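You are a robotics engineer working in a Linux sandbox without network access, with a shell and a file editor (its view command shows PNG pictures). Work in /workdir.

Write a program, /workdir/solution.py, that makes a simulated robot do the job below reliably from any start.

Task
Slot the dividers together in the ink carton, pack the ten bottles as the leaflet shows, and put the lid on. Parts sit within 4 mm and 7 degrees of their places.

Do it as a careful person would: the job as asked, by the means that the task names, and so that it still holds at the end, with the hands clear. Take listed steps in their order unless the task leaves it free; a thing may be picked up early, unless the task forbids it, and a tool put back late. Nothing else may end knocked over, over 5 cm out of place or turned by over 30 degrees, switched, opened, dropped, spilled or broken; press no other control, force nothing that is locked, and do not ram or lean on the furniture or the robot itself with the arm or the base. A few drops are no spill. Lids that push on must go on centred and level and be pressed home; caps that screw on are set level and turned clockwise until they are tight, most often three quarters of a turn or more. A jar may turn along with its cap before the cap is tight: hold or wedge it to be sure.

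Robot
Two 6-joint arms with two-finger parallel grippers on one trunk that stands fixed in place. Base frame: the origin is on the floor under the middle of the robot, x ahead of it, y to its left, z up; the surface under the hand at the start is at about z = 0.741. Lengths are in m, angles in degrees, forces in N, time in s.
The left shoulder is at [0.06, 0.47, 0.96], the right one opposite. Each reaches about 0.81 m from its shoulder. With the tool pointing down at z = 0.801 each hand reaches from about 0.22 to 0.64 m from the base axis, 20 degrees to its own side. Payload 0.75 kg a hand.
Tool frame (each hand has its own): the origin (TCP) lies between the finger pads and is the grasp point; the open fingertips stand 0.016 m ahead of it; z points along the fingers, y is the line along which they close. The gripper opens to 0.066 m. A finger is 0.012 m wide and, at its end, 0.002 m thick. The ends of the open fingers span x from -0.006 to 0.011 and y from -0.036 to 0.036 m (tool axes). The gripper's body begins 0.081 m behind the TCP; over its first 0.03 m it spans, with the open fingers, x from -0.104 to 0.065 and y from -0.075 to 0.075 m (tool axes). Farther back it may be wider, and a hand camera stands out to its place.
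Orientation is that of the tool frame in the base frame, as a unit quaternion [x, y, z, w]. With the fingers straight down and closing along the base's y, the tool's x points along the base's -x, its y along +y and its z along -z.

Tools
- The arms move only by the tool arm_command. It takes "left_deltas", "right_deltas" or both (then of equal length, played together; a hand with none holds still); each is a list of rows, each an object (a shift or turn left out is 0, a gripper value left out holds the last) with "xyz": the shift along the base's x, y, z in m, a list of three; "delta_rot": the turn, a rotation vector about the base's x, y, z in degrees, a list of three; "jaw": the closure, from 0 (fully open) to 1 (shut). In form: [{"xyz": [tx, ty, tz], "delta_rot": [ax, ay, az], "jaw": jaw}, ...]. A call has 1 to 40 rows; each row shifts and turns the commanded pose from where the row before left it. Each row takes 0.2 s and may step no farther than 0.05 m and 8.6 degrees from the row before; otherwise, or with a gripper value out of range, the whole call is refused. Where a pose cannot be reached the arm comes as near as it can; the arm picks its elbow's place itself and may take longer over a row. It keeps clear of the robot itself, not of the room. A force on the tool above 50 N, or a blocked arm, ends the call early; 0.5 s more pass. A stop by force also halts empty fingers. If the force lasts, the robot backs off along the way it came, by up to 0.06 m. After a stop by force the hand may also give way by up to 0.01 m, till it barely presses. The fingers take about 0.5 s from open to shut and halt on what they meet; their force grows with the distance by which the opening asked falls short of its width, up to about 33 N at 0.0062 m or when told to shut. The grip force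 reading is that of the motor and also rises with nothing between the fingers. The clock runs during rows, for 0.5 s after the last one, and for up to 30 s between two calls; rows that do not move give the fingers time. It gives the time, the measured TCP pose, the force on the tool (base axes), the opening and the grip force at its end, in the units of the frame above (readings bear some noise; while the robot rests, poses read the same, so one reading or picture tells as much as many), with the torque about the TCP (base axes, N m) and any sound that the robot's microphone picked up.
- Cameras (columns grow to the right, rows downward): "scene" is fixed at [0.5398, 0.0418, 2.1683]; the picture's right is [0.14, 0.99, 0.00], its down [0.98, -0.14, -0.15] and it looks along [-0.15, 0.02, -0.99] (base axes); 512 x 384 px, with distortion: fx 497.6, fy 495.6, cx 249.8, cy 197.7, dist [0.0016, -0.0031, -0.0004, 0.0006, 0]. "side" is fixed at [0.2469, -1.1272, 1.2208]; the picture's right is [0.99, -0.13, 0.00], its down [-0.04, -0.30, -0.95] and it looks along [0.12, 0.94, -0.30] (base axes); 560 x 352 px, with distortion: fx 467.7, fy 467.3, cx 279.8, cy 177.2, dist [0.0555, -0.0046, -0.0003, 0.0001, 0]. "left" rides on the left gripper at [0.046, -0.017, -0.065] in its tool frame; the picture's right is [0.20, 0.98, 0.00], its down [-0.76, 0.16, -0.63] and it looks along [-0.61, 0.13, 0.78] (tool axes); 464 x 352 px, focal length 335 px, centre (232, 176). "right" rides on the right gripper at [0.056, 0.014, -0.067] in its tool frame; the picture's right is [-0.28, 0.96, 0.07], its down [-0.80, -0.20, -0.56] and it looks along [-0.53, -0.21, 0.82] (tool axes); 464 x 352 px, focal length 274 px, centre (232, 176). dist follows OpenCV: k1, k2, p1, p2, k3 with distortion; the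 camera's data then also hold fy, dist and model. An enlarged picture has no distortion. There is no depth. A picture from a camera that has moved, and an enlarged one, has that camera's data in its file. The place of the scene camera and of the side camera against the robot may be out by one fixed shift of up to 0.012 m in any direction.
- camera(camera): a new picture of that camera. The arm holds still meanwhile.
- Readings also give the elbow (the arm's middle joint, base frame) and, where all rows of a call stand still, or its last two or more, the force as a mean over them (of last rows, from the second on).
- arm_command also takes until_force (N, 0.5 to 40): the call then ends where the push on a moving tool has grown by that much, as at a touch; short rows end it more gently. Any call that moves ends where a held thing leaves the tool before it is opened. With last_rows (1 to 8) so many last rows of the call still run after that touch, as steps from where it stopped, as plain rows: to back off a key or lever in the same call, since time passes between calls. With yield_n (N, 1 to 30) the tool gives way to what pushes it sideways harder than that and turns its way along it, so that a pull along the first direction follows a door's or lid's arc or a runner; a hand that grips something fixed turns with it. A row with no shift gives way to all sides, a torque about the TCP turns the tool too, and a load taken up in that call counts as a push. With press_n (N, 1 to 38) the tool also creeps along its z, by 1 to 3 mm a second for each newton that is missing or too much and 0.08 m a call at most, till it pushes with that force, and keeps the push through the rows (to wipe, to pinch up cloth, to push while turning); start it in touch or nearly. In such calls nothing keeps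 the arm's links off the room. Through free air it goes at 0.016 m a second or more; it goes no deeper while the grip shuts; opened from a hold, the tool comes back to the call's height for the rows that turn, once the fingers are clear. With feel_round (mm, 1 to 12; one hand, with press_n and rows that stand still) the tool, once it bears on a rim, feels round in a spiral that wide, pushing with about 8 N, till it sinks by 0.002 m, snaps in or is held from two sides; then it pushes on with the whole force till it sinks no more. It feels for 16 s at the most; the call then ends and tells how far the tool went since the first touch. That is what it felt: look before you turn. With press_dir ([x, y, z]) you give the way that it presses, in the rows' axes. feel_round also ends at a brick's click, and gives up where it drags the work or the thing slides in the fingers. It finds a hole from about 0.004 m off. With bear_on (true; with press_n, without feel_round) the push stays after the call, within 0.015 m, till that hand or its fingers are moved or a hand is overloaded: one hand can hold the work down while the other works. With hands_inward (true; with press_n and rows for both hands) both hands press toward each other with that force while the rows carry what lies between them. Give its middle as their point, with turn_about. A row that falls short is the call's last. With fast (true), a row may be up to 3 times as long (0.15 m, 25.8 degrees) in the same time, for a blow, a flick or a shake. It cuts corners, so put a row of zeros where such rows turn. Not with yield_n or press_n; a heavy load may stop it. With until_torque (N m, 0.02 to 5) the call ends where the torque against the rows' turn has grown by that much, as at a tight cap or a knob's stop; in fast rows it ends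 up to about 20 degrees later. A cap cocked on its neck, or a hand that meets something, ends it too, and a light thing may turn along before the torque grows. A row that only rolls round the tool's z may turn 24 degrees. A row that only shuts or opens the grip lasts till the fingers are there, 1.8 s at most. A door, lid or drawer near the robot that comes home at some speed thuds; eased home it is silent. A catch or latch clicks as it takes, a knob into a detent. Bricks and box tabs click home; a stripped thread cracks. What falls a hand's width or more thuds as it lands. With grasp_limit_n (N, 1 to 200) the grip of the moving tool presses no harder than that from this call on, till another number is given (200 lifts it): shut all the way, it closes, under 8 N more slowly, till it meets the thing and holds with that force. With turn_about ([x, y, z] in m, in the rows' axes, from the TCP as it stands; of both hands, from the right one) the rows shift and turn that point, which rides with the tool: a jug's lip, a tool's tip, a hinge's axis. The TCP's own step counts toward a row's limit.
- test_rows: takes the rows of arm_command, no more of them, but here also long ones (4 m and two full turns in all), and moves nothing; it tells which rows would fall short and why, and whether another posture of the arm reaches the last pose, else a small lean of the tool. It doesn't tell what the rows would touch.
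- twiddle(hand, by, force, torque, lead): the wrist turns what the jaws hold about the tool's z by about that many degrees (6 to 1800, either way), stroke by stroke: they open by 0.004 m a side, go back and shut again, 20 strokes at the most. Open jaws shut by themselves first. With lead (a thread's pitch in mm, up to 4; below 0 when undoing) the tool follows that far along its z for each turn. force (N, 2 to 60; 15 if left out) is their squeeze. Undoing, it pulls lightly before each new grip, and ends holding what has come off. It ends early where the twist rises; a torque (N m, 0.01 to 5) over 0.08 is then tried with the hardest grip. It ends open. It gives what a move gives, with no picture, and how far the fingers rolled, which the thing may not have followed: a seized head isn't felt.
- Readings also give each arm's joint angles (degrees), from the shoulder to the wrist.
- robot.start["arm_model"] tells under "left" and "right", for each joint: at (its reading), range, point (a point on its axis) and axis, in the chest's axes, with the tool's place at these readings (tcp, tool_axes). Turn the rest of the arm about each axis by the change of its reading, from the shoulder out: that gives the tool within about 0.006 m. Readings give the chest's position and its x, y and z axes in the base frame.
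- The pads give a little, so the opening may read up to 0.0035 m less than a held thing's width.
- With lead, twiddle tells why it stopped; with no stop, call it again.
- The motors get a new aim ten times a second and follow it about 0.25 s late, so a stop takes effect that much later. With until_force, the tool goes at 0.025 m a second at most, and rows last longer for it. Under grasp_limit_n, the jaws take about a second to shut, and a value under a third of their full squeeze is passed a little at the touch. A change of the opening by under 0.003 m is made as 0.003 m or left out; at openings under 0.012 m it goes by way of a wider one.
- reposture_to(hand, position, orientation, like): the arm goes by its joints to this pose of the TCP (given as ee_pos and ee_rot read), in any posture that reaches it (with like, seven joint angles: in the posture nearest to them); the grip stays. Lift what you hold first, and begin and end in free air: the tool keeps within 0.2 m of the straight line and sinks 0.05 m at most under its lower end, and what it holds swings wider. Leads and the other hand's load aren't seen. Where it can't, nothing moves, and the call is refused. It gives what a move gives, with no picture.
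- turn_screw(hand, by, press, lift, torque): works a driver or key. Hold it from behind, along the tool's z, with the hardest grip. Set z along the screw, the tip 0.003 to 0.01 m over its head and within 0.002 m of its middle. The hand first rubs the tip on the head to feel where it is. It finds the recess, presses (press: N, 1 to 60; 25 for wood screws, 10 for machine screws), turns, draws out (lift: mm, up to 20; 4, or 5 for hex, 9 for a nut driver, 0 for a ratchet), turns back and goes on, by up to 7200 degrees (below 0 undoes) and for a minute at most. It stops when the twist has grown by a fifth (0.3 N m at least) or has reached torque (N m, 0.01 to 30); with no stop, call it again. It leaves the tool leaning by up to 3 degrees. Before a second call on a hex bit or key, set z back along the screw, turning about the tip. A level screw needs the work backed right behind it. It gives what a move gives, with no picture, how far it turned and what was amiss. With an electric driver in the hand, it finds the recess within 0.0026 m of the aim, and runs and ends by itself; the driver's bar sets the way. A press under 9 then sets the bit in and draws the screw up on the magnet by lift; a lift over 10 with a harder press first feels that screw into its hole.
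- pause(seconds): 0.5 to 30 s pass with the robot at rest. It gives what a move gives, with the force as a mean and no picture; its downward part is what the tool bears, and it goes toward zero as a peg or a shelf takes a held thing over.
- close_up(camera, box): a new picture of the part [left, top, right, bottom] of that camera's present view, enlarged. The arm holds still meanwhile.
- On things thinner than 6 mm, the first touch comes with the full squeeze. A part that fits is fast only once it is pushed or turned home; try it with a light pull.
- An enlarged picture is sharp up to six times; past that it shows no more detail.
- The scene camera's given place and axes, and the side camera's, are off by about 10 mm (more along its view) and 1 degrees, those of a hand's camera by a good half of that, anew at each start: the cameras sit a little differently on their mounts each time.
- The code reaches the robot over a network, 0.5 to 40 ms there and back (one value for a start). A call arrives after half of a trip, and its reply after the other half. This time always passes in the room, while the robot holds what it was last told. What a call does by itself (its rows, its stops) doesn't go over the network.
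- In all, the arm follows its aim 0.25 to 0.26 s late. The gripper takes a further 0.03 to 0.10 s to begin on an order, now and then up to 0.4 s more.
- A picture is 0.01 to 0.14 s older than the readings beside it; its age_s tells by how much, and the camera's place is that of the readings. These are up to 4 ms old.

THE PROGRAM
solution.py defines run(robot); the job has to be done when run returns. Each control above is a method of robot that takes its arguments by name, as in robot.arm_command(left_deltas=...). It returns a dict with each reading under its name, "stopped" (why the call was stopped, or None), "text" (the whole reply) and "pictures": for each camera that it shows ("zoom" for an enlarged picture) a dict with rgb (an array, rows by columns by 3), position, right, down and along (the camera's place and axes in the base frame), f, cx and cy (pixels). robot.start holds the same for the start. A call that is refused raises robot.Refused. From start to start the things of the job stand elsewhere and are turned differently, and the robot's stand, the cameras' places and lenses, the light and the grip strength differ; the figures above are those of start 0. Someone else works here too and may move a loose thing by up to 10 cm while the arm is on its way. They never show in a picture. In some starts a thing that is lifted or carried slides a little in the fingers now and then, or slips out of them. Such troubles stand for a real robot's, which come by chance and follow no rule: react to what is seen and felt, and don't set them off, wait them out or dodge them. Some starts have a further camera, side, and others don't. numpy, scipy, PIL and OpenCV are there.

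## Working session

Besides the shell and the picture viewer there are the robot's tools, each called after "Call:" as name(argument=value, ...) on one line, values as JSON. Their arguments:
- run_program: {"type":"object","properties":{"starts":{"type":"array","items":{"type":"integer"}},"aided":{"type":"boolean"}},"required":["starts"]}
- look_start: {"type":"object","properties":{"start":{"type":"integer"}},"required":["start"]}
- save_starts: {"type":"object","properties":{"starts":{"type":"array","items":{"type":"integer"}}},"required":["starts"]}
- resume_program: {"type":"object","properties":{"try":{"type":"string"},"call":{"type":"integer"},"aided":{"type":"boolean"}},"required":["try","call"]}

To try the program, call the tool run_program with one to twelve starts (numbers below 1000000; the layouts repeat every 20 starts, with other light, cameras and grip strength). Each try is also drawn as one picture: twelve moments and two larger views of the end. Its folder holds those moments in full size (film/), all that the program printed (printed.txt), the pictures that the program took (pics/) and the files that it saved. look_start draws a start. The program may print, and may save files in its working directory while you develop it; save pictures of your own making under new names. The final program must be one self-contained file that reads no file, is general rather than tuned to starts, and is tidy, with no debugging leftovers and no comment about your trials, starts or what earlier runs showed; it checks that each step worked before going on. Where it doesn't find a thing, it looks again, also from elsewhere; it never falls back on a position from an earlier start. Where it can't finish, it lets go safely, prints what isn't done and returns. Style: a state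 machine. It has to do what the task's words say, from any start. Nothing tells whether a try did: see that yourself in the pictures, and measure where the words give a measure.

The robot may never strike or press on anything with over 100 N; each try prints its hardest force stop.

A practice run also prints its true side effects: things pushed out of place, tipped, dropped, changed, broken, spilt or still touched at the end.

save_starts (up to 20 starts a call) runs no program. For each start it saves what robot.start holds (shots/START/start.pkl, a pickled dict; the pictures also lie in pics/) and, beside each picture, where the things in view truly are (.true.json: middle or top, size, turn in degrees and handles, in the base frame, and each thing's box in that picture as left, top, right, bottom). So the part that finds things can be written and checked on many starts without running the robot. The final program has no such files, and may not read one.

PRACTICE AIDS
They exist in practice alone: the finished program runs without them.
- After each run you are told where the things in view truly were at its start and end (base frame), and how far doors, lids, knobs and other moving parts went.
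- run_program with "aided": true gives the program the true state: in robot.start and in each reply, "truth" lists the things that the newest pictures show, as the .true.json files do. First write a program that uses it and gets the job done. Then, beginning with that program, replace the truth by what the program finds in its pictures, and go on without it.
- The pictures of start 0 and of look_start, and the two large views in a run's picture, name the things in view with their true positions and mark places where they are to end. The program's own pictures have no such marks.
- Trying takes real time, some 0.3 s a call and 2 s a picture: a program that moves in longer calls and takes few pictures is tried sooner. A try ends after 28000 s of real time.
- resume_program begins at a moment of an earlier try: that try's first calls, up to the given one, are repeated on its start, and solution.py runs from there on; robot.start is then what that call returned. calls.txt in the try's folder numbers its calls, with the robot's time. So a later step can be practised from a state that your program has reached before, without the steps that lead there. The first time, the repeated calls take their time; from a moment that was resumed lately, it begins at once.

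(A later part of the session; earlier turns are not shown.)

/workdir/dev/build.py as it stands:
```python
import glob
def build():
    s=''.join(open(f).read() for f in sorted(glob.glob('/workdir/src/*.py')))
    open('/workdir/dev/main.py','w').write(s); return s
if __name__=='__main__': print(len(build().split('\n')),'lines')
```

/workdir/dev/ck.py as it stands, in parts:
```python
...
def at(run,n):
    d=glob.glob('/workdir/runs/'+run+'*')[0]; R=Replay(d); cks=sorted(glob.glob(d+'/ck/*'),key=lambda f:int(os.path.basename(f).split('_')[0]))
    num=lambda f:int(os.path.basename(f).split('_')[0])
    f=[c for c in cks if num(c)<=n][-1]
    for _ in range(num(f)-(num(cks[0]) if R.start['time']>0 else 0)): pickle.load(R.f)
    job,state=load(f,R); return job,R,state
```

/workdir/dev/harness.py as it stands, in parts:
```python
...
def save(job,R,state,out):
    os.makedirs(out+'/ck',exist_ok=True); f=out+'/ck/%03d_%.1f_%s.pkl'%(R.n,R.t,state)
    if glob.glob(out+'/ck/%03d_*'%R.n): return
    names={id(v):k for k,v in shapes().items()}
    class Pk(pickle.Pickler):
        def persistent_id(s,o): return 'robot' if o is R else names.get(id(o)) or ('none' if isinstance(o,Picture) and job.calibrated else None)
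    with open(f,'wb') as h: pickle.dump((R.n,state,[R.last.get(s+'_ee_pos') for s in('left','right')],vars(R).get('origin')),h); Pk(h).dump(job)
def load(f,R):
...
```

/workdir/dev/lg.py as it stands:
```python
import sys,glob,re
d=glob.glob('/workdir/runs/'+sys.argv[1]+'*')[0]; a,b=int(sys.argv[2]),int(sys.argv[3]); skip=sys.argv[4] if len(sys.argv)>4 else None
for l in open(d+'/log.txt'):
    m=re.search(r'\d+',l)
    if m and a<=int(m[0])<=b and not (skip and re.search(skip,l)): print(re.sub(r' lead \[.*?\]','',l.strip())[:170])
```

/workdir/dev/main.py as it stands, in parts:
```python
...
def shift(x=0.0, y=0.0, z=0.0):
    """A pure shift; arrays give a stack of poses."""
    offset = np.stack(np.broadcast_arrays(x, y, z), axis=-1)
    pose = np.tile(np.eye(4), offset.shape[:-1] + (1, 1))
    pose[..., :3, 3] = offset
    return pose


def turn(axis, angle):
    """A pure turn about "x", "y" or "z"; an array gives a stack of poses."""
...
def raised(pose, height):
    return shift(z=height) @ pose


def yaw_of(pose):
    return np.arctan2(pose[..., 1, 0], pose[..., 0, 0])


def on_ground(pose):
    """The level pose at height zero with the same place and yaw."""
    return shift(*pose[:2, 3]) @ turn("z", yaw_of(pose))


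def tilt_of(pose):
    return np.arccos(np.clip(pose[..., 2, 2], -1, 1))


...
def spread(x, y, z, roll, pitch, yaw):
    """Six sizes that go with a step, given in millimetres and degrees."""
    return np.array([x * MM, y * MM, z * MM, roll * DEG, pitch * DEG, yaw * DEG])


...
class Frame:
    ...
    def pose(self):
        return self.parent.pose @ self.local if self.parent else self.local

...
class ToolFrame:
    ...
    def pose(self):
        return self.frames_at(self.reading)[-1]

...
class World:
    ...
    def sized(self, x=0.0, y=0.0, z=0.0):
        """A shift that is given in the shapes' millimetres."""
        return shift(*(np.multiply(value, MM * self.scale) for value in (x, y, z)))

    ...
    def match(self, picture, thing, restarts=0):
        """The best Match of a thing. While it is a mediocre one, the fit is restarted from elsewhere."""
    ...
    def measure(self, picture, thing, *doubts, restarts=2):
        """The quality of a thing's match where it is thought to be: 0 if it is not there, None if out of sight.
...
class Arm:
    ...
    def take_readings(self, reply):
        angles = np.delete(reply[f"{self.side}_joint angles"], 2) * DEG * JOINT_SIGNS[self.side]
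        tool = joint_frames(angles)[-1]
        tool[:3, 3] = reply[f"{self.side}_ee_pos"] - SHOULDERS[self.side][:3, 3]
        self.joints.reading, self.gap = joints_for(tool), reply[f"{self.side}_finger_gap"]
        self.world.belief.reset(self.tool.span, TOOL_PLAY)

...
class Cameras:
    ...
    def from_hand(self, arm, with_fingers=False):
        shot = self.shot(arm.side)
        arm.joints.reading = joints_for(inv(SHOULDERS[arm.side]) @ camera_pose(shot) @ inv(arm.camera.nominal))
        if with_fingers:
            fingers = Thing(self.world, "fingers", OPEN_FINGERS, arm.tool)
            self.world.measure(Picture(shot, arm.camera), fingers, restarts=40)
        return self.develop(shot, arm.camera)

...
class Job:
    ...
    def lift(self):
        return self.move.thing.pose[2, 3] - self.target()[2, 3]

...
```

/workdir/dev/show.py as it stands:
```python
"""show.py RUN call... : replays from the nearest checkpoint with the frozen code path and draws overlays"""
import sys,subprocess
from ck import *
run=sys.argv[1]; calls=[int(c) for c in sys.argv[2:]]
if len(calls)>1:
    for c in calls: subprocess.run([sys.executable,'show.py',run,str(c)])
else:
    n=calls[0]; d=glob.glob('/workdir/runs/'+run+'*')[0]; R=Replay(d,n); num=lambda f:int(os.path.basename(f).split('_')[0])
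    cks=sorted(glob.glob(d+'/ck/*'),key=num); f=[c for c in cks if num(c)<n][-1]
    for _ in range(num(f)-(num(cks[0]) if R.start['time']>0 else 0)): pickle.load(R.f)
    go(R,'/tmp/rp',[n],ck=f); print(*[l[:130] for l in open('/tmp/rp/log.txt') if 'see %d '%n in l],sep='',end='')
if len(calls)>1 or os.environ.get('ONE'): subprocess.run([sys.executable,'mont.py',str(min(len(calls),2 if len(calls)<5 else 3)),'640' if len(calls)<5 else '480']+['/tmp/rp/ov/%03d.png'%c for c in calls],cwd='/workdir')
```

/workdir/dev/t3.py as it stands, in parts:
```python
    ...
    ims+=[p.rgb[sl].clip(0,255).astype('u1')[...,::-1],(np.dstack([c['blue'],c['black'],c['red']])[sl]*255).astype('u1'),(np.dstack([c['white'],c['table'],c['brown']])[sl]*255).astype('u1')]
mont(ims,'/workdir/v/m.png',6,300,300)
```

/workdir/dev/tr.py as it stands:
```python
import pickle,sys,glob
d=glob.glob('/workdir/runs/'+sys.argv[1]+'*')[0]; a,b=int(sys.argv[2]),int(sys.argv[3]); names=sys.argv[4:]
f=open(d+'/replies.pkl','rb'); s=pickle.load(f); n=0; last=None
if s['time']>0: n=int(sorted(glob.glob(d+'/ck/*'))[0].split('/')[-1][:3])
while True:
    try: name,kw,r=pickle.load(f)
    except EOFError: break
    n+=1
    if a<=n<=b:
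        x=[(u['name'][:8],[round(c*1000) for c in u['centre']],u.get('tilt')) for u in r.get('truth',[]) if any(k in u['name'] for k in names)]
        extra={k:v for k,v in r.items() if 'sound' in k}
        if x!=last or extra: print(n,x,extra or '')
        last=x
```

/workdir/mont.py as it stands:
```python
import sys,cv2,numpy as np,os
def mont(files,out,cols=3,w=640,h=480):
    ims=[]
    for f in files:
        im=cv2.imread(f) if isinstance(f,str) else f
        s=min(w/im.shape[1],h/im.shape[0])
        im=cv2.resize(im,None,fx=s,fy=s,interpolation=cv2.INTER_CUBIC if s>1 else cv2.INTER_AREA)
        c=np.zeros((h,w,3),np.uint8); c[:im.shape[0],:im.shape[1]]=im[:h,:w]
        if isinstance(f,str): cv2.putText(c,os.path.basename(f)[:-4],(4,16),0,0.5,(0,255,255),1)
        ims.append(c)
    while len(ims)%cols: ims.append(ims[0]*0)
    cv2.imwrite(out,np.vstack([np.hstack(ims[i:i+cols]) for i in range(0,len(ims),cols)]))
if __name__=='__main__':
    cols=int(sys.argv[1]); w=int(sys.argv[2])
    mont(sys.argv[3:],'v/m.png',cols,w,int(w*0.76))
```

```bash
cd /workdir/dev && cat ck.py harness.py; ls ../runs | tr '\n' ' '; ls ../runs/*/ck/*stand_up* | wc -l
```

```text
import build; build.build()
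from harness import *
def at(run,n):
    d=glob.glob('/workdir/runs/'+run+'*')[0]; R=Replay(d); cks=sorted(glob.glob(d+'/ck/*'),key=lambda f:int(os.path.basename(f).split('_')[0]))
    num=lambda f:int(os.path.basename(f).split('_')[0])
    f=[c for c in cks if num(c)<=n][-1]
    for _ in range(num(f)-(num(cks[0]) if R.start['time']>0 else 0)): pickle.load(R.f)
    job,state=load(f,R); return job,R,state
import os; os.environ['OMP_NUM_THREADS']=os.environ['OPENBLAS_NUM_THREADS']='1'
import sys,re,glob,pickle,time,traceback; sys.path[:0]=['/workdir/dev','/workdir']
from dbg import *
np.set_printoptions(precision=1,suppress=True,linewidth=200,floatmode='fixed')
U=spread(1,1,1,1,1,1)
class Done(BaseException): pass
Handling.__new__.__defaults__=(BETWEEN_PADS,)
class Rec:
    def __init__(s,robot): s.r=robot; s.start=robot.start; s.Refused=robot.Refused; s.f=open('replies.pkl','wb'); pickle.dump(robot.start,s.f); s.n=0; s.t=0; s.truth=[]; s.last={}
    def __getattr__(s,name):
        def call(**kw):
            r=getattr(s.r,name)(**kw); pickle.dump((name,kw,r),s.f); s.f.flush(); s.n+=1; s.t=r.get('time',s.t); s.truth=r.get('truth',[])
            if 'time' in r: s.last=r
            return r
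        return call
class Replay:
    class Refused(Exception): pass
    def __init__(s,d,upto=1e9): s.f=open(d+'/replies.pkl','rb'); s.start=pickle.load(s.f); s.n=0; s.t=0; s.truth=[]; s.upto=upto; s.last={}
    def __getattr__(s,name):
        def call(**kw):
            try: n,k,r=pickle.load(s.f)
            except EOFError: raise Done
            if n!=name or s.n>=s.upto or k.get('camera')!=kw.get('camera'): raise Done
            s.n+=1; s.t=r.get('time',s.t); s.truth=r.get('truth',[])
            if 'time' in r: s.last=r
            return r
        return call
def shapes():
    d={k:v for k,v in vars(main).items() if isinstance(v,Shape)}; d.update(BOTTLES); d.update({'f'+k:v for k,v in FALLEN_BOTTLES.items()}); return d
def save(job,R,state,out):
    os.makedirs(out+'/ck',exist_ok=True); f=out+'/ck/%03d_%.1f_%s.pkl'%(R.n,R.t,state)
    if glob.glob(out+'/ck/%03d_*'%R.n): return
    names={id(v):k for k,v in shapes().items()}
    class Pk(pickle.Pickler):
        def persistent_id(s,o): return 'robot' if o is R else names.get(id(o)) or ('none' if isinstance(o,Picture) and job.calibrated else None)
    with open(f,'wb') as h: pickle.dump((R.n,state,[R.last.get(s+'_ee_pos') for s in('left','right')],vars(R).get('origin')),h); Pk(h).dump(job)
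def load(f,R):
    S=shapes()
    class Un(pickle.Unpickler):
        def persistent_load(s,p): return R if p=='robot' else S.get(p)
    h=open(f,'rb'); R.n,state,_,origin=pickle.load(h); R.origin=origin or os.path.abspath(os.path.dirname(f)+'/..')
    R.last=R.start; R.t=R.start['time']; R.start=pickle.load(open(R.origin+'/replies.pkl','rb')); job=Un(h).load(); fresh=Job(R)
    for a,b in [(job,fresh),(job.world,fresh.world),(job.cameras,fresh.cameras),(job.planner,fresh.planner),*zip(job.arms,fresh.arms),*zip(job.world.things,fresh.world.things)]:
        for k,v in vars(b).items(): vars(a).setdefault(k,v)
    return job,state
def find_ck(start):
    for f in sorted(glob.glob('/workdir/runs/*/ck/*.pkl'),key=lambda f:(abs(float(os.path.basename(f).split('_')[1])-start['time']),f))[:60]:
        pos=pickle.load(open(f,'rb'))[2]
        if pos[0] is not None and norm(np.subtract(pos,[start[s+'_ee_pos'] for s in('left','right')]))<.002: return f
    raise RuntimeError('no checkpoint')
def go(R,out='.',show=(),hook=None,ck=None,keep=None):
    first=None
    if R.start.get('time',0)>0 and not ck: ck=find_ck(R.start); print('resumed',ck)
    if ck: job,first=load(ck,R)
    else: job=Job(R)
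    log=open(out+'/log.txt','w'); w=job.world; P=lambda *a: print(re.sub(r'(?<=\S) +',' ',' '.join(map(str,a))).replace('[ ','[').replace('-0.0','0').replace('.0 ',' ').replace('.0]',']'),file=log,flush=True); pend=[]
    os.makedirs(out+'/ov',exist_ok=True)
    def flush():
        for n,p,bad in pend:
            if bad or n in show: cv2.imwrite(out+'/ov/%03d.png'%n,overlay(w,p,k=2 if p.rgb.shape[1]<700 else 1))
        pend.clear()
    def wrap(cls,name,after=None,before=None):
        if not hasattr(cls,name): return
        f=getattr(cls,name)
        def g(s,*a,**k):
            b=before(s,*a,**k) if before else None; r=f(s,*a,**k)
            if after: after(s,r,b,*a,**k)
            return r
        g.__name__=name; setattr(cls,name,g)
    def rel(t):
        m=job.move; T=m.base.pose@m.place; e=step_between(T,t.pose); C=m.base.pose[:3,:3].T; s='est %s'%(np.r_[C@e[:3],C@e[3:]]/U)
        c=[u for u in R.truth if 'carton' in u['name']]; us=[u for u in R.truth if u['name'].split()[-1]==t.name.split()[-1]]
        if c and us and m.seat is not None:
            h=us[0]['size'][2]/2; u=min(us,key=lambda u:norm(u['centre']-(t.pose@shift(z=h))[:3,3]-(c[0]['centre']-(w.carton.pose@shift(z=.031))[:3,3])))
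            s+=' true-est %s tilt %s'%((C@(np.subtract(u['centre'],c[0]['centre'])-((t.pose@w.sized(z=(BOTTLE_HEIGHT if 'bottle' in t.name else CARD_HEIGHT)/2))-w.carton.pose@w.sized(z=CARTON_SIZE[2]/2))[:3,3]))*1000,u['tilt'])
        return s
    for name,f in list(vars(Job).items()):
        if name in 'choose_work_place take_up straighten ease put_back pull_rack steady choose_first_short stand_up survey seek calibrate choose inspect grasp carry align lower back_off release verify recover finish press give_up read_leaflet look_closer place_carton final_check set_down'.split():
            def aft(s,r,b,name=name):
                flush(); m=s.move; x=''
                if name.startswith('choose') and m and r in(s.inspect,s.steady): x='%s %s cost %.1f at %s -> %s %s q %s'%(m.arm.side,m.thing.name,m.cost,m.thing.pose[:2,3]*1000,'seat' if m.seat is not None else 'table',np.r_[m.place[:2,3]*1000,yaw_of(m.place)/DEG],m.arm.joints.reading_for(m.base.pose@m.place@m.grip)/DEG)+' tilt %.0f'%(180-tilt_of(m.grip)/DEG)
                if name in ('straighten','stand_up','align','lower','verify','press'): x=rel(m.thing)
                if name=='survey': x='missing %s %s'%([t.name for t in w.things if not t.found],s.inks)
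                if name=='calibrate': x='L %.1f '%(w.scale*220)+' '.join(str(w.belief.mean[A.joints.span]/DEG) for A in s.arms)
                P('%d t%.0f %s>%s %s'%(R.n,R.t,name.upper(),getattr(r,'__name__',r),x))
            wrap(Job,name,aft,lambda s,name=name: keep and save(s,R,name,keep))
    wrap(Cameras,'develop',lambda s,r,b,*a,**k: pend.append([R.n,r,False]))
    last=[None]
    wrap(World,'match',lambda s,r,b,*a,**k: last.__setitem__(0,r))
    def meas(s,r,b,p,t,*a,**k):
        m=last[0]
        if m:
            J=s.relation(p,t); P('    see',R.n,t.name,'q%.2f n%d'%(r or m.quality,m.count),to_step(inv(b)@inv(p.frame.pose)@t.pose)/U,'sd',np.sqrt(np.abs(np.diag(J@s.belief.cov@J.T)))[:6]/U,'' if r else 'FAIL')
            if not r and pend: pend[-1][2]=True
    for nm in ('measure','measure_afresh'): wrap(World,nm,meas,lambda s,p,t,*a,**k: inv(p.frame.pose)@t.pose)
    wrap(World,'learn_camera',lambda s,r,b,*a: P('  learnt',R.n,r))
    wrap(World,'align',lambda s,r,b,*a: P('  attempt',R.n))
    wrap(Arm,'drive',lambda s,r,b,*a,**k: P('      mv',R.n,s.side[0],s.pose[:3,3]*1000,'off',step_between(s.intent,s.pose)/U,'lead',(s.wish+s.sag+s.heading*slack(s.wish)-s.joints.reading)/DEG,''.join('-0+'[int(np.sign(h))+1] for h in s.heading),'gap %.1f'%(s.gap*1000),'F',np.array(R.last[s.side+'_force'])),lambda *a,**k: flush())
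    main.print=lambda *a: (P('PRINT',R.n,*a),print(R.n,*a))
    if hook: hook(job,P)
    try: job.run(*([getattr(job,first)] if first else [job.survey]))
    except Done: pass
    except Exception: P(traceback.format_exc()); print(traceback.format_exc()[-600:])
    flush(); return job
try: from hooks import hook
except ImportError: hook=None
def run(robot):
    R=Rec(robot); t=time.process_time(); job=go(R,keep='.',hook=hook); w=job.world
    print('packed',sum(t.seat is not None for t in w.things),'cpu %.0f'%(time.process_time()-t))
    for cam in ('side','scene'):
        if cam in robot.start['pictures']:
            c=robot.start['pictures'][cam]; d=raised(w.carton.pose,.05)[:3,3]-c['position']; z=d@c['along']; H,W=c['rgb'].shape[:2]
            u=c['cx']+c['f']*(d@c['right'])/z; v=c['cy']+c['f']*(d@c['down'])/z; k=.17*c['f']/z
            robot.close_up(camera=cam,box=[max(0,int(u-k)),max(0,int(v-k*.7)),min(W,int(u+k)),min(H,int(v+k*.7))])
if __name__=='__main__':
    os.makedirs('/tmp/rp',exist_ok=True); show=[int(x) for x in sys.argv[2:]]
    go(Replay(sys.argv[1],max(show) if show else 1e9),'/tmp/rp',show,keep=sys.argv[1] if os.environ.get('KEEP') else None)
002_start0 003_start13 004_start0 005_start0 005_start3 006_start0 006_start113 006_start22 006_start47 007_start22 007_start47 008_start47 009_start47 010_start100 010_start101 010_start102 010_start103 010_start105 010_start108 010_start109 010_start111 010_start114 010_start116 010_start117 010_start119 011_start47 012_start101 012_start114 012_start126 012_start47 013_start101 014_start101 015_start101 016_start101 017_start101 018_start101 019_start102 019_start113 020_start102 020_start103 020_start113 021_start113 022_start113 023_start200 023_start204 023_start205 023_start206 023_start207 023_start208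 023_start209 023_start210 023_start211 023_start212 023_start213 023_start214 024_start204 024_start206 025_start204 026_start204 027_start204 028_start204 030_start300 030_start301 030_start302 030_start303 030_start305 030_start308 030_start309 030_start311 030_start314 030_start315 030_start316 030_start317 031_start418 031_start419 49
```

```bash
cd /workdir/dev && cat > t_stand.py <<'E'
from ck import *
from PIL import Image
ims=[]
for f in sorted(glob.glob('/workdir/runs/0[23]*/ck/*stand_up*')):
    run=f.split('/')[-3]; n=int(os.path.basename(f).split('_')[0])
    if run[:3] not in ('023','024','030','031'): continue
    try: job,R,state=at(run,n)
    except Exception as e: print(run,n,'ERR',e); continue
    m=job.move; w=job.world; arm=m.arm; d=m.thing
    try:
        arm.take_readings(R.arm_command())
        stood=inv(m.base.pose)@raised(d.pose,-job.lift())
        arm.take_readings(R.arm_command())
        d.put(m.base,on_ground(stood),ON_EDGE)
        p=job.cameras.from_hand(arm)
    except Done: print(run,n,'done'); continue
    w.measure(p,w.carton,NUDGED,SHOVED)
    top=w.sized(z=CARD_HEIGHT); out=[]
    for a in (0,-8,8):
        d.put(m.base,on_ground(stood)@turn('x',a*DEG) if 0 else shift(*stood[:3,3])@turn('z',yaw_of(stood))@turn('x',a*DEG),spread(2,1.2,1,0.7,0.5,0.5),top)
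        mt=w.match(p,d)
        y=(inv(arm.pose)@mt.pose@top)[1,3]*1000
        out.append('%3d q%.2f y%5.1f t%4.1f'%(a,mt.quality,y,tilt_of(mt.pose)/DEG))
    tr=[]
    for _ in range(3):
        try: n_,k,r=pickle.load(R.f)
        except EOFError: break
        tr+=[u['tilt'] for u in r.get('truth',[]) if 'long' in u['name']]
    print(run,n,' | '.join(out),tr)
    im=cv2.resize(p.rgb.astype(np.uint8),(320,243)); cv2.putText(im,'%s %d'%(run[-3:],n),(3,15),0,.5,(255,255,0),1); ims.append(im)
while len(ims)%6: ims.append(0*ims[0])
Image.fromarray(np.vstack([np.hstack(ims[i:i+6]) for i in range(0,len(ims),6)])).save('/workdir/v/m.png')
E
export OMP_NUM_THREADS=1; python3 t_stand.py
```

```text
023_start200 85 done
023_start205 99   0 q0.73 y  1.0 t 2.6 |  -8 q0.62 y  1.1 t 5.8 |   8 q0.30 y -4.5 t 8.3 [1, 1, 0]
023_start205 105   0 q0.73 y -0.4 t 1.3 |  -8 q0.29 y  2.6 t 7.7 |   8 q0.24 y -5.6 t 7.0 [0, 0, 0]
023_start206 86   0 q0.28 y  0.8 t 0.2 |  -8 q0.69 y  6.5 t 7.2 |   8 q0.56 y -8.6 t 7.3 [0, 0, 0]
023_start206 92   0 q0.74 y  0.1 t 0.3 |  -8 q0.25 y  6.4 t 7.8 |   8 q0.56 y -8.8 t 6.9 [0, 0, 0]
023_start207 106 done
023_start208 112 done
023_start208 131 done
023_start210 128 done
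023_start210 136   0 q0.76 y -0.2 t 0.0 |  -8 q0.25 y  7.2 t 7.9 |   8 q0.19 y -6.6 t 8.1 [0, 0, 0]
023_start212 126 done
023_start213 118   0 q0.81 y  0.7 t 0.4 |  -8 q0.22 y  8.0 t 8.1 |   8 q0.46 y -5.8 t 6.9 [0, 0, 0]
023_start214 138 done
024_start204 128 done
024_start204 140 done
024_start204 151 done
024_start204 162 done
024_start206 103 done
024_start206 111 done
030_start300 94   0 q0.81 y  0.6 t 0.6 |  -8 q0.27 y 11.1 t 7.7 |   8 q0.53 y -7.5 t 8.7 [1, 0, 1]
030_start301 117   0 q0.74 y  0.2 t 0.4 |  -8 q0.19 y  7.8 t 7.7 |   8 q0.48 y -8.1 t 8.5 [0, 0, 0]
030_start302 167   0 q0.82 y -0.1 t 0.4 |  -8 q0.35 y 10.0 t 8.2 |   8 q0.59 y -8.3 t 8.3 [0, 0, 0]
030_start303 94   0 q0.75 y -0.0 t 0.6 |  -8 q0.66 y  0.3 t 6.4 |   8 q0.42 y -8.6 t 5.9 [1, 1, 1]
030_start305 95   0 q0.75 y -1.2 t 0.9 |  -8 q0.22 y  9.6 t 8.0 |   8 q0.41 y -7.5 t 7.3 [0, 0, 0]
030_start305 106   0 q0.72 y  0.9 t 0.3 |  -8 q0.22 y 10.1 t 8.3 |   8 q0.41 y -7.6 t 7.8 [1, 1, 1]
030_start305 117   0 q0.34 y -0.8 t 0.2 |  -8 q0.20 y 10.2 t 8.7 |   8 q0.61 y -3.9 t 6.8 [0, 0, 0]
030_start305 128   0 q0.76 y  0.0 t 0.3 |  -8 q0.23 y 10.9 t 8.0 |   8 q0.41 y -7.5 t 8.1 [0, 0, 0]
030_start308 117   0 q0.74 y -0.1 t 0.3 |  -8 q0.30 y  4.7 t 8.1 |   8 q0.46 y -7.3 t 9.1 [0, 0, 0]
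030_start311 146   0 q0.73 y  0.2 t 0.3 |  -8 q0.24 y  8.9 t 8.3 |   8 q0.27 y -8.4 t 7.3 [0, 0, 0]
030_start314 112   0 q0.66 y  0.8 t 0.3 |  -8 q0.26 y  6.7 t 9.0 |   8 q0.37 y -5.4 t 7.0 [1, 1, 1]
030_start315 117   0 q0.79 y -0.0 t 0.2 |  -8 q0.14 y  9.1 t 7.6 |   8 q0.37 y -9.4 t 7.3 [0, 0, 0]
030_start315 167   0 q0.22 y  2.7 t 0.2 |  -8 q0.68 y  8.2 t 8.7 |   8 q0.30 y -7.0 t 7.7 [0, 0, 0]
030_start315 178   0 q0.77 y -0.1 t 0.2 |  -8 q0.18 y  7.4 t 7.9 |   8 q0.42 y -9.6 t 7.4 [0, 0, 0]
030_start316 115   0 q0.84 y -0.7 t 0.4 |  -8 q0.28 y 10.5 t 8.7 |   8 q0.55 y -8.7 t 8.8 [1, 1, 1]
030_start317 113   0 q0.75 y -0.3 t 0.6 |  -8 q0.24 y  6.7 t 8.0 |   8 q0.51 y -3.1 t 7.6 [1, 1, 1]
031_start418 187   0 q0.83 y -1.4 t 0.3 |  -8 q0.20 y  8.3 t 7.9 |   8 q0.54 y -7.4 t 6.7 [1, 1, 1]
031_start419 113   0 q0.79 y -0.3 t 3.1 |  -8 q0.24 y  4.8 t 8.6 |   8 q0.21 y -5.5 t 7.8 [0, 2, 2]
031_start419 122   0 q0.76 y  1.4 t 2.5 |  -8 q0.34 y  5.1 t 5.8 |   8 q0.19 y -5.4 t 7.9 [1, 1, 1]
031_start419 133   0 q0.65 y  0.2 t 0.6 |  -8 q0.37 y  4.6 t 7.7 |   8 q0.23 y -5.6 t 8.6 [0, 1, 1]
031_start419 141   0 q0.71 y -1.2 t 0.8 |  -8 q0.58 y  1.9 t 7.1 |   8 q0.35 y -8.1 t 7.8 [1, 1, 90]
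```

View /workdir/v/m.png

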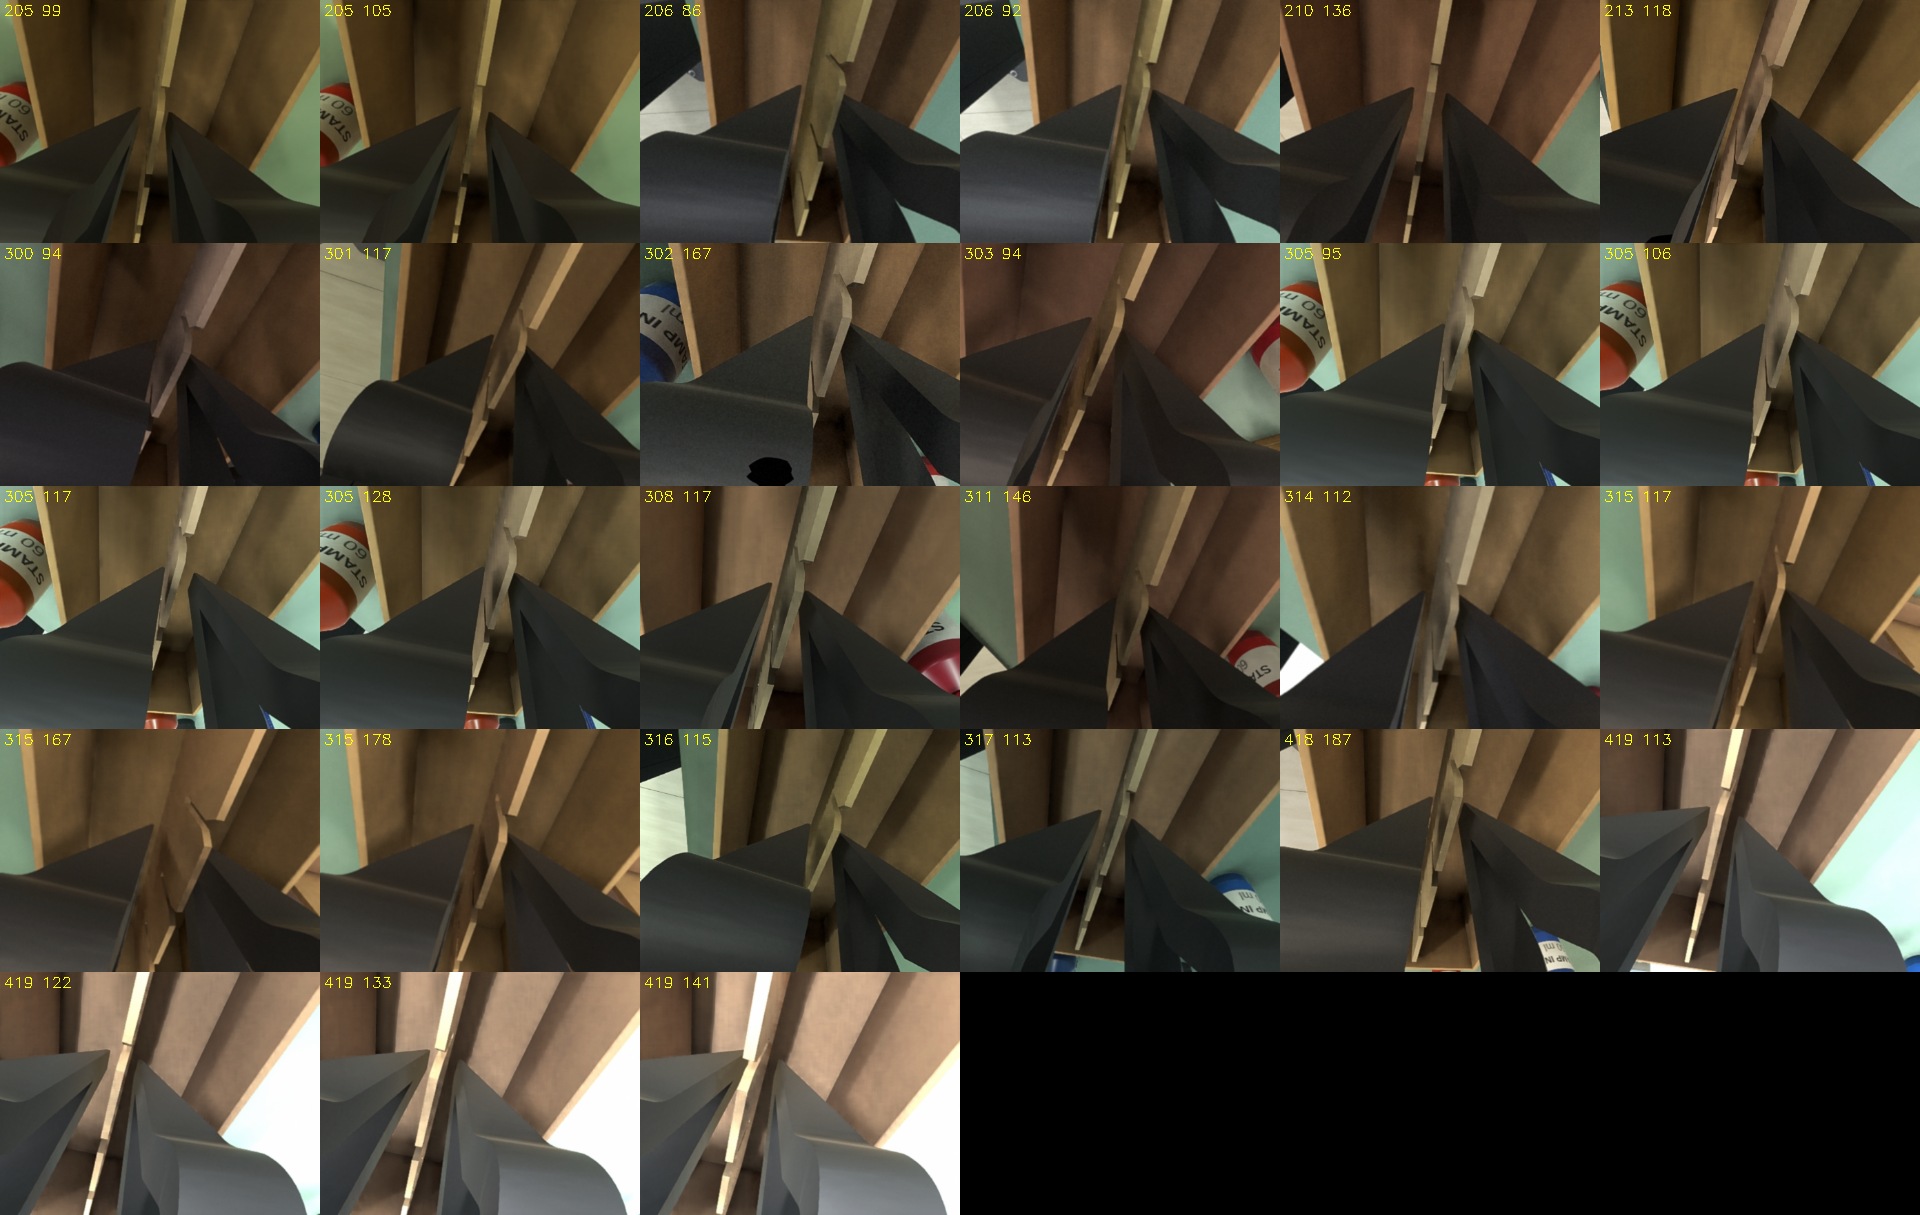

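```bash
cd /workdir/dev && export OMP_NUM_THREADS=1; grep -E "^[0-9]+ t|PRINT" ../runs/030_start315/log.txt | sed -n 8,40p | cut -c1-200; echo; python3 lg.py 031_start418 104 165 | cut -c1-170; python3 tr.py 031_start418 100 165 carton
```

```text
53 t147 TAKE_UP>carry 
54 t149 CARRY>align 
59 t154 ALIGN>lower est [-0.9 0.2 5.5 0.1 0.1 0.2]
60 t155 LOWER>release est [-0.4 -0.8 0.5 -0.2 0.1 0]
63 t160 RELEASE>verify 
64 t160 VERIFY>choose est [-0.2 -1.2 0 0 0 -0.1]
64 t160 CHOOSE>choose_work_place 
64 t160 CHOOSE_WORK_PLACE>inspect left carton cost 2.1 at [479.4 21.1] -> table [430 60 30] q [-52.2 42 80.6 15.6 54.5 -88.1] tilt 10
67 t171 INSPECT>grasp 
73 t178 GRASP>take_up 
75 t180 TAKE_UP>carry 
76 t183 CARRY>align 
81 t188 ALIGN>lower est [1.1 -0.8 5.2 0 0.1 0.1]
83 t190 LOWER>release est [0.7 0 0.9 0 -0.1 0.1]
86 t193 RELEASE>verify 
87 t193 VERIFY>choose est [0.1 -0.7 0 0 0 0.2]
87 t193 CHOOSE>inspect left long divider cost 0.8 at [509 216.1] -> seat [0 0 0] q [-49.1 51 62.4 3.8 64.5 -78.8] tilt 0
89 t198 INSPECT>pull_rack 
89 t198 PULL_RACK>grasp 
95 t204 GRASP>take_up 
98 t206 TAKE_UP>carry 
99 t211 CARRY>align 
105 t216 ALIGN>lower est [-0.9 0.5 59.3 0.3 0.2 16.9] true-est [-0.6 -0.7 -0.2] tilt 0
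108 t219 LOWER>straighten est [1.9 0.1 34.4 0.1 -0.4 17.1] true-est [0 -1 -0.3] tilt 0
115 t225 STRAIGHTEN>lower est [-0.3 -0.7 25.9 0.4 0.3 -0.1] true-est [0.6 -0.5 0.2] tilt 0
117 t227 LOWER>stand_up est [0.1 1.2 2.2 0.4 -0.3 -0.1] true-est [0 -1 -0.1] tilt 1
120 t230 STAND_UP>release est [0.5 0.1 0 0 -0.1 0.2] true-est [0.4 -0.6 0.1] tilt 0
123 t234 RELEASE>verify 
PRINT 124 Setback: the long divider does not sit right.
126 t237 RECOVER>survey 
137 t243 SURVEY>seek missing [] ['blue', 'black', 'red']
137 t243 SEEK>choose 
137 t243 CHOOSE>inspect left long divider cost 0.8 at [428.8 63.1] -> seat [0 0 0] q [-49.1 51 62.4 3.8 64.5 -78.7] tilt 0

see 104 red bottle q0.90 n198 [0.5 0.3 0.1 0 0 0] sd [0.1 0.1 0.3 0.1 0.1 1.8]
104 t217 VERIFY>choose est [0 1.2 0 0 0 -0.2]
104 t217 CHOOSE>choose_work_place
104 t217 CHOOSE_WORK_PLACE>inspect left carton cost 1.4 at [455.4 216.5] -> table [310 40 90] q [-55.5 45.1 69.6 -0.1 64.9 34.5] tilt 0
mv 105 r [220.1 -679.6 1034] off [0.1 0.4 4 -0.5 -0.4 0.3] --+-++ gap 65.5 F [7.5 -7.4 3]
mv 106 l [414.9 206.2 870.8] off [2.1 -0.4 -3 -0.5 0.2 -0.4] -+---- gap 65.5 F [-7.7 6.7 0.4]
see 107 carton q0.22 n263 [0 0 0 0 0 0] sd [0.3 0.3 0.3 0.1 0.1 0.1] FAIL
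mv 108 l [422.5 213.2 910.2] off [0.7 -1.2 -2.1 0 -0.6 0.3] --++-+ gap 65.5 F [9.3 -8.2 -0.6]
see 109 carton q0.35 n372 [0 0 0 0 0 0] sd [0.3 0.3 0.3 0.1 0.1 0.1] FAIL
mv 110 l [417.7 262.3 925.3] off [0.4 -1.4 1 -0.1 -0.1 -0.8] +-+--- gap 65.5 F [10.2 -3.8 -1.1]
see 111 carton q0.21 n472 [0 0 0 0 0 0] sd [0.3 0.3 0.3 0.1 0.1 0.1] FAIL
PRINT 111 Setback: the carton is not where it should be.
mv 112 l [417.8 262.4 925.5] off [0.1 0.1 0.2 -0.1 0.1 0.4] +-+--- gap 65.5 F [10.6 -4.8 -1.2]
112 t241 RECOVER>survey
mv 113 l [218.3 677 1031.9] off [-1.7 -3 1.9 0.5 -0.1 0] +-++++ gap 65.5 F [5.8 6.2 2]
see 123 lid q0.93 n584 [0.1 -0.1 0 0 0 0] sd [0.3 0.3 0.6 0 0 0.1]
see 123 rack q0.83 n154 [0.1 -0.2 0 0 0 0] sd [0.2 0.3 0.6 0 0 0.1]
see 123 blue bottle q0.90 n202 [0 0 0 0 0 -0.1] sd [0.1 0.2 0.6 0 0 30]
see 123 blue bottle q0.88 n205 [0.1 0 0 0 0 0] sd [0.2 0.1 0.6 0 0 30]
see 123 blue bottle q0.88 n203 [0.2 -0.6 0 0 0 0] sd [0.2 0.2 0.6 0 0 2]
see 123 red bottle q0.86 n207 [0.1 0.1 0 0 0 0] sd [0.2 0.3 0.6 0 0 2]
see 123 red bottle q0.88 n203 [0 0 0 0 0 -0.2] sd [0.2 0.2 0.7 0 0 30]
see 123 red bottle q0.88 n206 [0.2 -0.8 0 0 0 0] sd [0.2 0.2 0.6 0 0 2]
see 123 blue bottle q0.87 n202 [0.1 0 0 0 0 0] sd [0.2 0.1 0.6 0 0 30]
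see 123 red bottle q0.86 n206 [0 0 0 0 0 0] sd [0.2 0.1 0.6 0 0 30]
see 123 black bottle q0.81 n204 [0 -0.1 0 0 0 0] sd [0.3 0.1 0.6 0 0 30]
see 123 black bottle q0.81 n206 [0.1 -0.1 0 0 0 0] sd [0.2 0.2 0.6 0 0 30]
123 t246 SURVEY>seek missing [] ['blue', 'black', 'red']
123 t246 SEEK>choose
123 t246 CHOOSE>choose_work_place
123 t246 CHOOSE_WORK_PLACE>inspect left carton cost 0.2 at [385.4 236.9] -> table [310 40 -90] q [-55.5 45.1 69.6 -0.1 64.9 34.5] tilt 0
mv 124 l [428.4 248.3 867.6] off [0.6 1.3 -6.4 0.6 0.1 0.3] -+-+-+ gap 65.5 F [-8.8 5 0]
see 125 carton q0.91 n216 [0.2 -0.3 0.1 0 0 -0.1] sd [0.3 0.1 0.2 0.1 0.1 0.1]
125 t254 INSPECT>grasp
mv 126 l [429.1 245.7 848.8] off [1.4 -1 -0.2 0 0 -0.1] -++--+ gap 19.9 F [1.4 -0.4 4.5]
mv 127 l [428.7 246 832.2] off [1 -0.7 1.2 0.1 0.2 -0.2] -++--- gap 19.9 F [1.2 -1 4.5]
mv 128 l [426.8 247.2 808.4] off [-1 0.5 -0.6 -0.1 0 0.1] -++--- gap 19.9 F [1.9 0.2 4.1]
mv 129 l [427.8 246.9 803.3] off [0 0.2 -0.7 0.2 0.1 0.2] -+-+-- gap 19.9 F [-7.9 4.9 2.9]
mv 130 l [428.8 245.8 803.4] off [1 -1.1 0.1 0 -0.5 -0.1] -+-+-- gap 2.1 F [-3.7 2.9 4.2]
130 t260 GRASP>take_up
mv 131 l [428 246.8 828.5] off [0.2 -0.1 3.2 0.2 -0.2 -0.1] ---++- gap 2.1 F [-1.1 0.4 -6.7]
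mv 132 l [425.2 246.7 911.4] off [-2.5 0.1 1.4 0.2 -0.4 -0.2] ----++ gap 2.1 F [1.2 0.2 -6.3]
132 t262 TAKE_UP>carry
mv 133 l [353 36.2 903] off [-0.5 -1.1 -6.9 0.6 0.3 0.1] -+--+- gap 2.1 F [-7.7 12.8 -2.2]
133 t265 CARRY>align
see 134 carton q0.24 n101 [0 0 0 0 0 0] sd [7.4 5 6.3 5 6 2] FAIL
PRINT 134 Setback: the carton does not sit in the fingers as it should.
mv 135 l [352.9 36.2 917.9] off [-0.2 0.3 1.4 -0.1 -0.2 0.1] ----+- gap 2.1 F [0.4 -0.1 -5.8]
135 t266 RECOVER>survey
mv 136 l [219.2 677 1030.9] off [-0.8 -3 0.9 0.3 -0.2 -0.5] +-+-+- gap 2.1 F [6.2 7.4 1.9]
see 146 lid q0.93 n584 [0 0 0 0 0 0] sd [0.3 0.3 0.6 0 0 0.1]
see 146 rack q0.81 n154 [0 0.1 0 0 0 0.1] sd [0.2 0.3 0.6 0 0 0.1]
see 146 blue bottle q0.89 n202 [0 0 0 0 0 0] sd [0.1 0.2 0.6 0 0 30]
see 146 blue bottle q0.87 n205 [0 0 0 0 0 0] sd [0.2 0.1 0.6 0 0 30]
see 146 blue bottle q0.88 n203 [0 0 0 0 0 0] sd [0.2 0.2 0.6 0 0 2.1]
see 146 red bottle q0.87 n207 [0 0 0 0 0 0] sd [0.2 0.3 0.6 0 0 2.1]
see 146 red bottle q0.88 n202 [0 0 0 0 0 -0.2] sd [0.2 0.2 0.6 0 0 30]
see 146 red bottle q0.88 n206 [0 0 0 0 0 0] sd [0.2 0.2 0.6 0 0 2.1]
see 146 blue bottle q0.86 n202 [0 0 0 0 0 0] sd [0.2 0.1 0.6 0 0 30]
see 146 red bottle q0.87 n206 [0 0 0 0 0 0] sd [0.2 0.1 0.6 0 0 30]
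see 146 black bottle q0.81 n204 [0 0 0 0 0 0] sd [0.3 0.1 0.6 0 0 30]
see 146 black bottle q0.80 n206 [0 0 0 0 0 0] sd [0.2 0.2 0.6 0 0 30]
146 t272 SURVEY>seek missing [] ['blue', 'black', 'red']
146 t272 SEEK>carry
mv 147 l [353.7 36.1 900.1] off [0.2 -1.2 -9.8 0.8 0.2 0.3] -+---+ gap 2.1 F [-9.8 14 -0.9]
147 t279 CARRY>align
see 148 carton q0.53 n97 [-8 -3.4 -0.4 -3.4 8.8 2] sd [4.1 3.2 2.1 3.1 2 0.9]
mv 149 l [352.6 36.2 844.4] off [-0.5 -0.7 2.4 0.5 -0.3 -0.1] +-+--+ gap 2.1 F [8.3 -12.5 -3.8]
mv 150 l [352.5 37.2 821.6] off [-0.6 0.3 -3.5 0.1 0 0.1] +++--+ gap 2.2 F [-0.7 0.2 5]
see 151 carton q0.50 n98 [-0.5 1.9 0 1.6 -0.1 -0.5] sd [4.2 2.8 1.9 2.8 1.8 0.8]
mv 152 l [353.6 35.8 813.6] off [0.7 -0.8 0.7 0 -0.1 -0.2] ++--++ gap 2.2 F [-8.8 9.4 2.6]
152 t284 ALIGN>lower est [0.8 -0.7 6.6 0 -0.1 -0.2]
mv 153 l [353.3 35.7 807.4] off [-0.3 -0.1 -0.1 -0.1 0.3 0] +++--+ gap 2.2 F [0.8 -0.8 4.6]
153 t285 LOWER>release est [0.1 -0.9 0.6 -0.2 0.2 -0.2]
mv 154 l [352.7 35.2 807.4] off [-0.9 -0.6 -0.1 -0.3 0.5 0] +++--+ gap 20.3 F [1.8 -2.8 0.3]
mv 155 l [353 39.8 838.7] off [1 -0.1 1.8 -0.1 0 0] +-++++ gap 20.3 F [6.6 -10.9 -3.8]
mv 156 l [350.5 46.8 878.4] off [-1.6 0.7 0.2 -0.1 0 -0.1] +--++- gap 66 F [-0.2 -0.2 -5.9]
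156 t290 RELEASE>verify
see 157 carton q0.88 n238 [2 0.1 0.3 0 0 -1.4] sd [0.3 0.1 0.2 0.1 0.1 0.1]
157 t290 VERIFY>choose est [-0.6 -3.5 0 0 0 -1.5]
157 t290 CHOOSE>inspect left long divider cost 2.2 at [434.7 467.2] -> seat [0 0 0] q [-59.8 41.3 77.2 -0.2 61.2 31.7] tilt 0
mv 158 l [435.1 462 877.9] off [-1 -2.9 1 0.5 -0.6 -0.1] +-++-+ gap 66 F [10.6 -1.3 -1.8]
see 159 rack q0.91 n60 [0.1 -0.1 0 0 0 -0.1] sd [0.2 0.1 0.3 0.1 0.1 0.2]
see 159 long divider q0.80 n382 [0.1 0.2 0 0 0 -0.1] sd [0.3 0.2 0.3 0.2 0.2 0.1]
see 159 short divider q0.92 n124 [0.3 -0.1 0 -0.2 0 -0.1] sd [0.3 0.2 0.3 0.2 0.2 0.2]
see 159 short divider q0.99 n44 [0 0 0 -0.2 0 0] sd [0.6 0.4 0.4 0.4 0.2 0.3]
see 159 long divider q0.80 n484 [0 0 0 0 0 0] sd [0.3 0.2 0.4 0.2 0.2 0.1]
159 t294 INSPECT>pull_rack
159 t294 PULL_RACK>grasp
mv 160 l [437.5 466.4 849.1] off [1.3 1.7 -3 0.1 0.7 0.3] +++--+ gap 28.1 F [1.4 -0.9 3.6]
mv 161 l [436.1 465.7 833.5] off [-0.2 1 -0.6 -0.1 0.3 0.1] -++--+ gap 28.1 F [1.7 0.3 4.7]
mv 162 l [436.2 465.1 811.2] off [-0.1 0.4 -0.9 -0.1 -0.3 0] -+++-- gap 28.1 F [1.7 0.5 3.8]
mv 163 l [437.2 465.2 806.5] off [0.9 0.5 -0.5 0.3 0.1 0] -+-+-- gap 28.1 F [-8.3 0.3 2.9]
mv 164 l [438.2 465.1 806.6] off [1 -0.1 0.1 0 0 0] -+-+-- gap 1.6 F [-8.9 0.6 2.2]
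164 t299 GRASP>take_up
mv 165 l [438.4 465 831] off [1.2 -0.2 2.5 0 -0.3 0] ---++- gap 1.6 F [-1 0.3 -6.3]
100 [('ink cart', [462, 215, 778], 0)] 
106 [('ink cart', [404, 232, 778], 0)] 
107 [('ink cart', [403, 232, 778], 0)] 
108 [('ink cart', [392, 235, 778], 0)] 
131 [('ink cart', [392, 236, 803], 0)] 
132 [('ink cart', [389, 236, 886], 0)] 
133 [('ink cart', [316, 38, 878], 1)] 
135 [('ink cart', [315, 38, 892], 0)] 
136 [('ink cart', [257, 645, 1005], 1)] 
138 [('ink cart', [257, 646, 1005], 1)] 
141 [('ink cart', [257, 645, 1005], 1)] 
147 [('ink cart', [316, 38, 875], 1)] 
149 [('ink cart', [317, 36, 816], 9)] 
150 [('ink cart', [316, 37, 795], 8)] 
152 [('ink cart', [317, 36, 788], 5)] 
153 [('ink cart', [316, 36, 782], 2)] 
154 [('ink cart', [316, 35, 778], 0)] 
```

```bash
cd /workdir/dev && export OMP_NUM_THREADS=1; python3 lg.py 030_start315 118 141 | grep -v bottle | cut -c1-170; python3 tr.py 030_start315 116 141 carton long; ONE=1 python3 show.py 031_start418 134 | tail -2; cp ../v/m.png /tmp/a.png; ONE=1 python3 show.py 030_start315 124 | tail -3; cp ../v/m.png /tmp/b.png; cd ..; python3 mont.py 2 800 /tmp/a.png /tmp/b.png
```

```text
mv 118 l [432.2 60.9 785.3] off [0 0.6 -2.9 0.3 -0.2 -0.1] -+++-- gap 2.5 F [-2.5 2.2 2.6]
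mv 119 l [432.2 60.9 785.3] off [0 0.6 -2.9 0.3 -0.2 -0.1] -+++-- gap 14.4 F [-2.8 3.7 2.8]
see 120 carton q0.91 n67 [0 0.3 -0.2 0 0 -0.1] sd [3 0.1 0.1 0.1 0.1 0.3]
see 120 long divider q0.79 n227 [0 -0.3 0 -0.1 0.2 0.3] sd [0.5 0.3 0.4 0.3 0.4 0.1]
120 t230 STAND_UP>release est [0.5 0.1 0 0 -0.1 0.2] true-est [0.4 -0.6 0.1] tilt 0
mv 121 l [432.3 60.9 785.3] off [0 0.6 -2.9 0.3 -0.2 -0.1] -+++-- gap 28.3 F [-3.4 3.8 1.5]
mv 122 l [431.8 62.5 815.1] off [-0.1 1.9 -0.2 0.2 -0.2 -0.1] ---++- gap 28.3 F [-2.1 2.7 -6.1]
mv 123 l [430.7 62.3 858.3] off [-0.5 0.3 3.2 0 0 -0.1] ---++- gap 65.9 F [-3.3 3 -5.7]
123 t234 RELEASE>verify
see 124 carton q0.91 n368 [0.2 0.2 0.2 0 0 0] sd [0.2 0.1 0.2 0.1 0.1 0.1]
see 124 long divider q0.80 n344 [0.5 3.9 0.1 4 -0.1 0.1] sd [0.3 0.3 0.3 0.4 0.2 0.1]
PRINT 124 Setback: the long divider does not sit right.
mv 125 l [430.8 62.4 858.3] off [0.1 0.1 0.1 -0.1 -0.1 0] ---++- gap 65.9 F [-2.6 4.4 -5]
mv 126 l [430.3 62 896.9] off [-0.5 -0.5 -4.1 0 0.2 -0.1] ---++- gap 65.9 F [-2.5 2.5 -6.4]
126 t237 RECOVER>survey
mv 127 l [218.7 678 1035.1] off [-1.3 -2 5.1 0.6 -0.1 -0.3] +-+-++ gap 65.9 F [6.6 7.4 4.5]
see 137 carton q0.85 n701 [0.2 -0.4 0 0 0 0] sd [0.2 0.1 0.7 0.1 0.1 0.1]
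see 137 lid q0.88 n584 [0 0 0 0 0 -0.1] sd [0.3 0.1 0.7 0.1 0.1 0.1]
see 137 rack q0.86 n233 [0.1 -0.8 0 0 0 -0.3] sd [0.1 0.2 0.7 0.1 0.1 0.1]
137 t243 SURVEY>seek missing [] ['blue', 'black', 'red']
137 t243 SEEK>choose
137 t243 CHOOSE>inspect left long divider cost 0.8 at [428.8 63.1] -> seat [0 0 0] q [-49.1 51 62.4 3.8 64.5 -78.7] tilt 0
mv 138 l [429.3 64.3 850.2] off [-1.9 -0.1 -5.2 0.5 1.1 -0.3] -+---- gap 65.9 F [-12.3 14.2 -0.1]
see 139 carton q0.91 n354 [-0.1 0.5 0.1 0 0 0] sd [0.2 0.1 0.2 0.1 0.1 0.1]
see 139 long divider q0.82 n346 [0.2 0.4 0 0.4 0 0] sd [0.3 0.3 0.3 0.3 0.2 0.1]
139 t250 INSPECT>grasp
mv 140 l [433.6 61.6 830.6] off [0.9 -0.2 0.3 -0.1 -0.4 -0.1] -+++-- gap 27.9 F [3.9 -4.2 3.7]
mv 141 l [432.2 60.7 812.5] off [-0.5 -1 0.3 0 0.1 0.1] -++--- gap 27.9 F [3.9 -4 3.8]
116 [('ink cart', [429, 66, 761], 0), ('long div', [429, 66, 777], 0)] 
117 [('ink cart', [429, 66, 761], 0), ('long div', [429, 66, 764], 1)] 
118 [('ink cart', [429, 66, 761], 0), ('long div', [429, 66, 763], 1)] 
119 [('ink cart', [429, 66, 761], 0), ('long div', [430, 66, 762], 0)] 
    see 134 carton q0.75 n100 [-3.5 -0.3 -3.2 -0.7 3.2 0.3] sd [4 3.3 2.2 3.1 2.1 0.6] 
124 Setback: the long divider does not sit right.
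    see 124 carton q0.91 n368 [0.2 0.2 0.2 0 0 0] sd [0.2 0.1 0.2 0.1 0.1 0.1] 
    see 124 long divider q0.81 n345 [0.5 3.9 0.1 4.1 -0.1 0.1] sd [0.3 0.3 0.3 0.3 0.2 0.1] 
```

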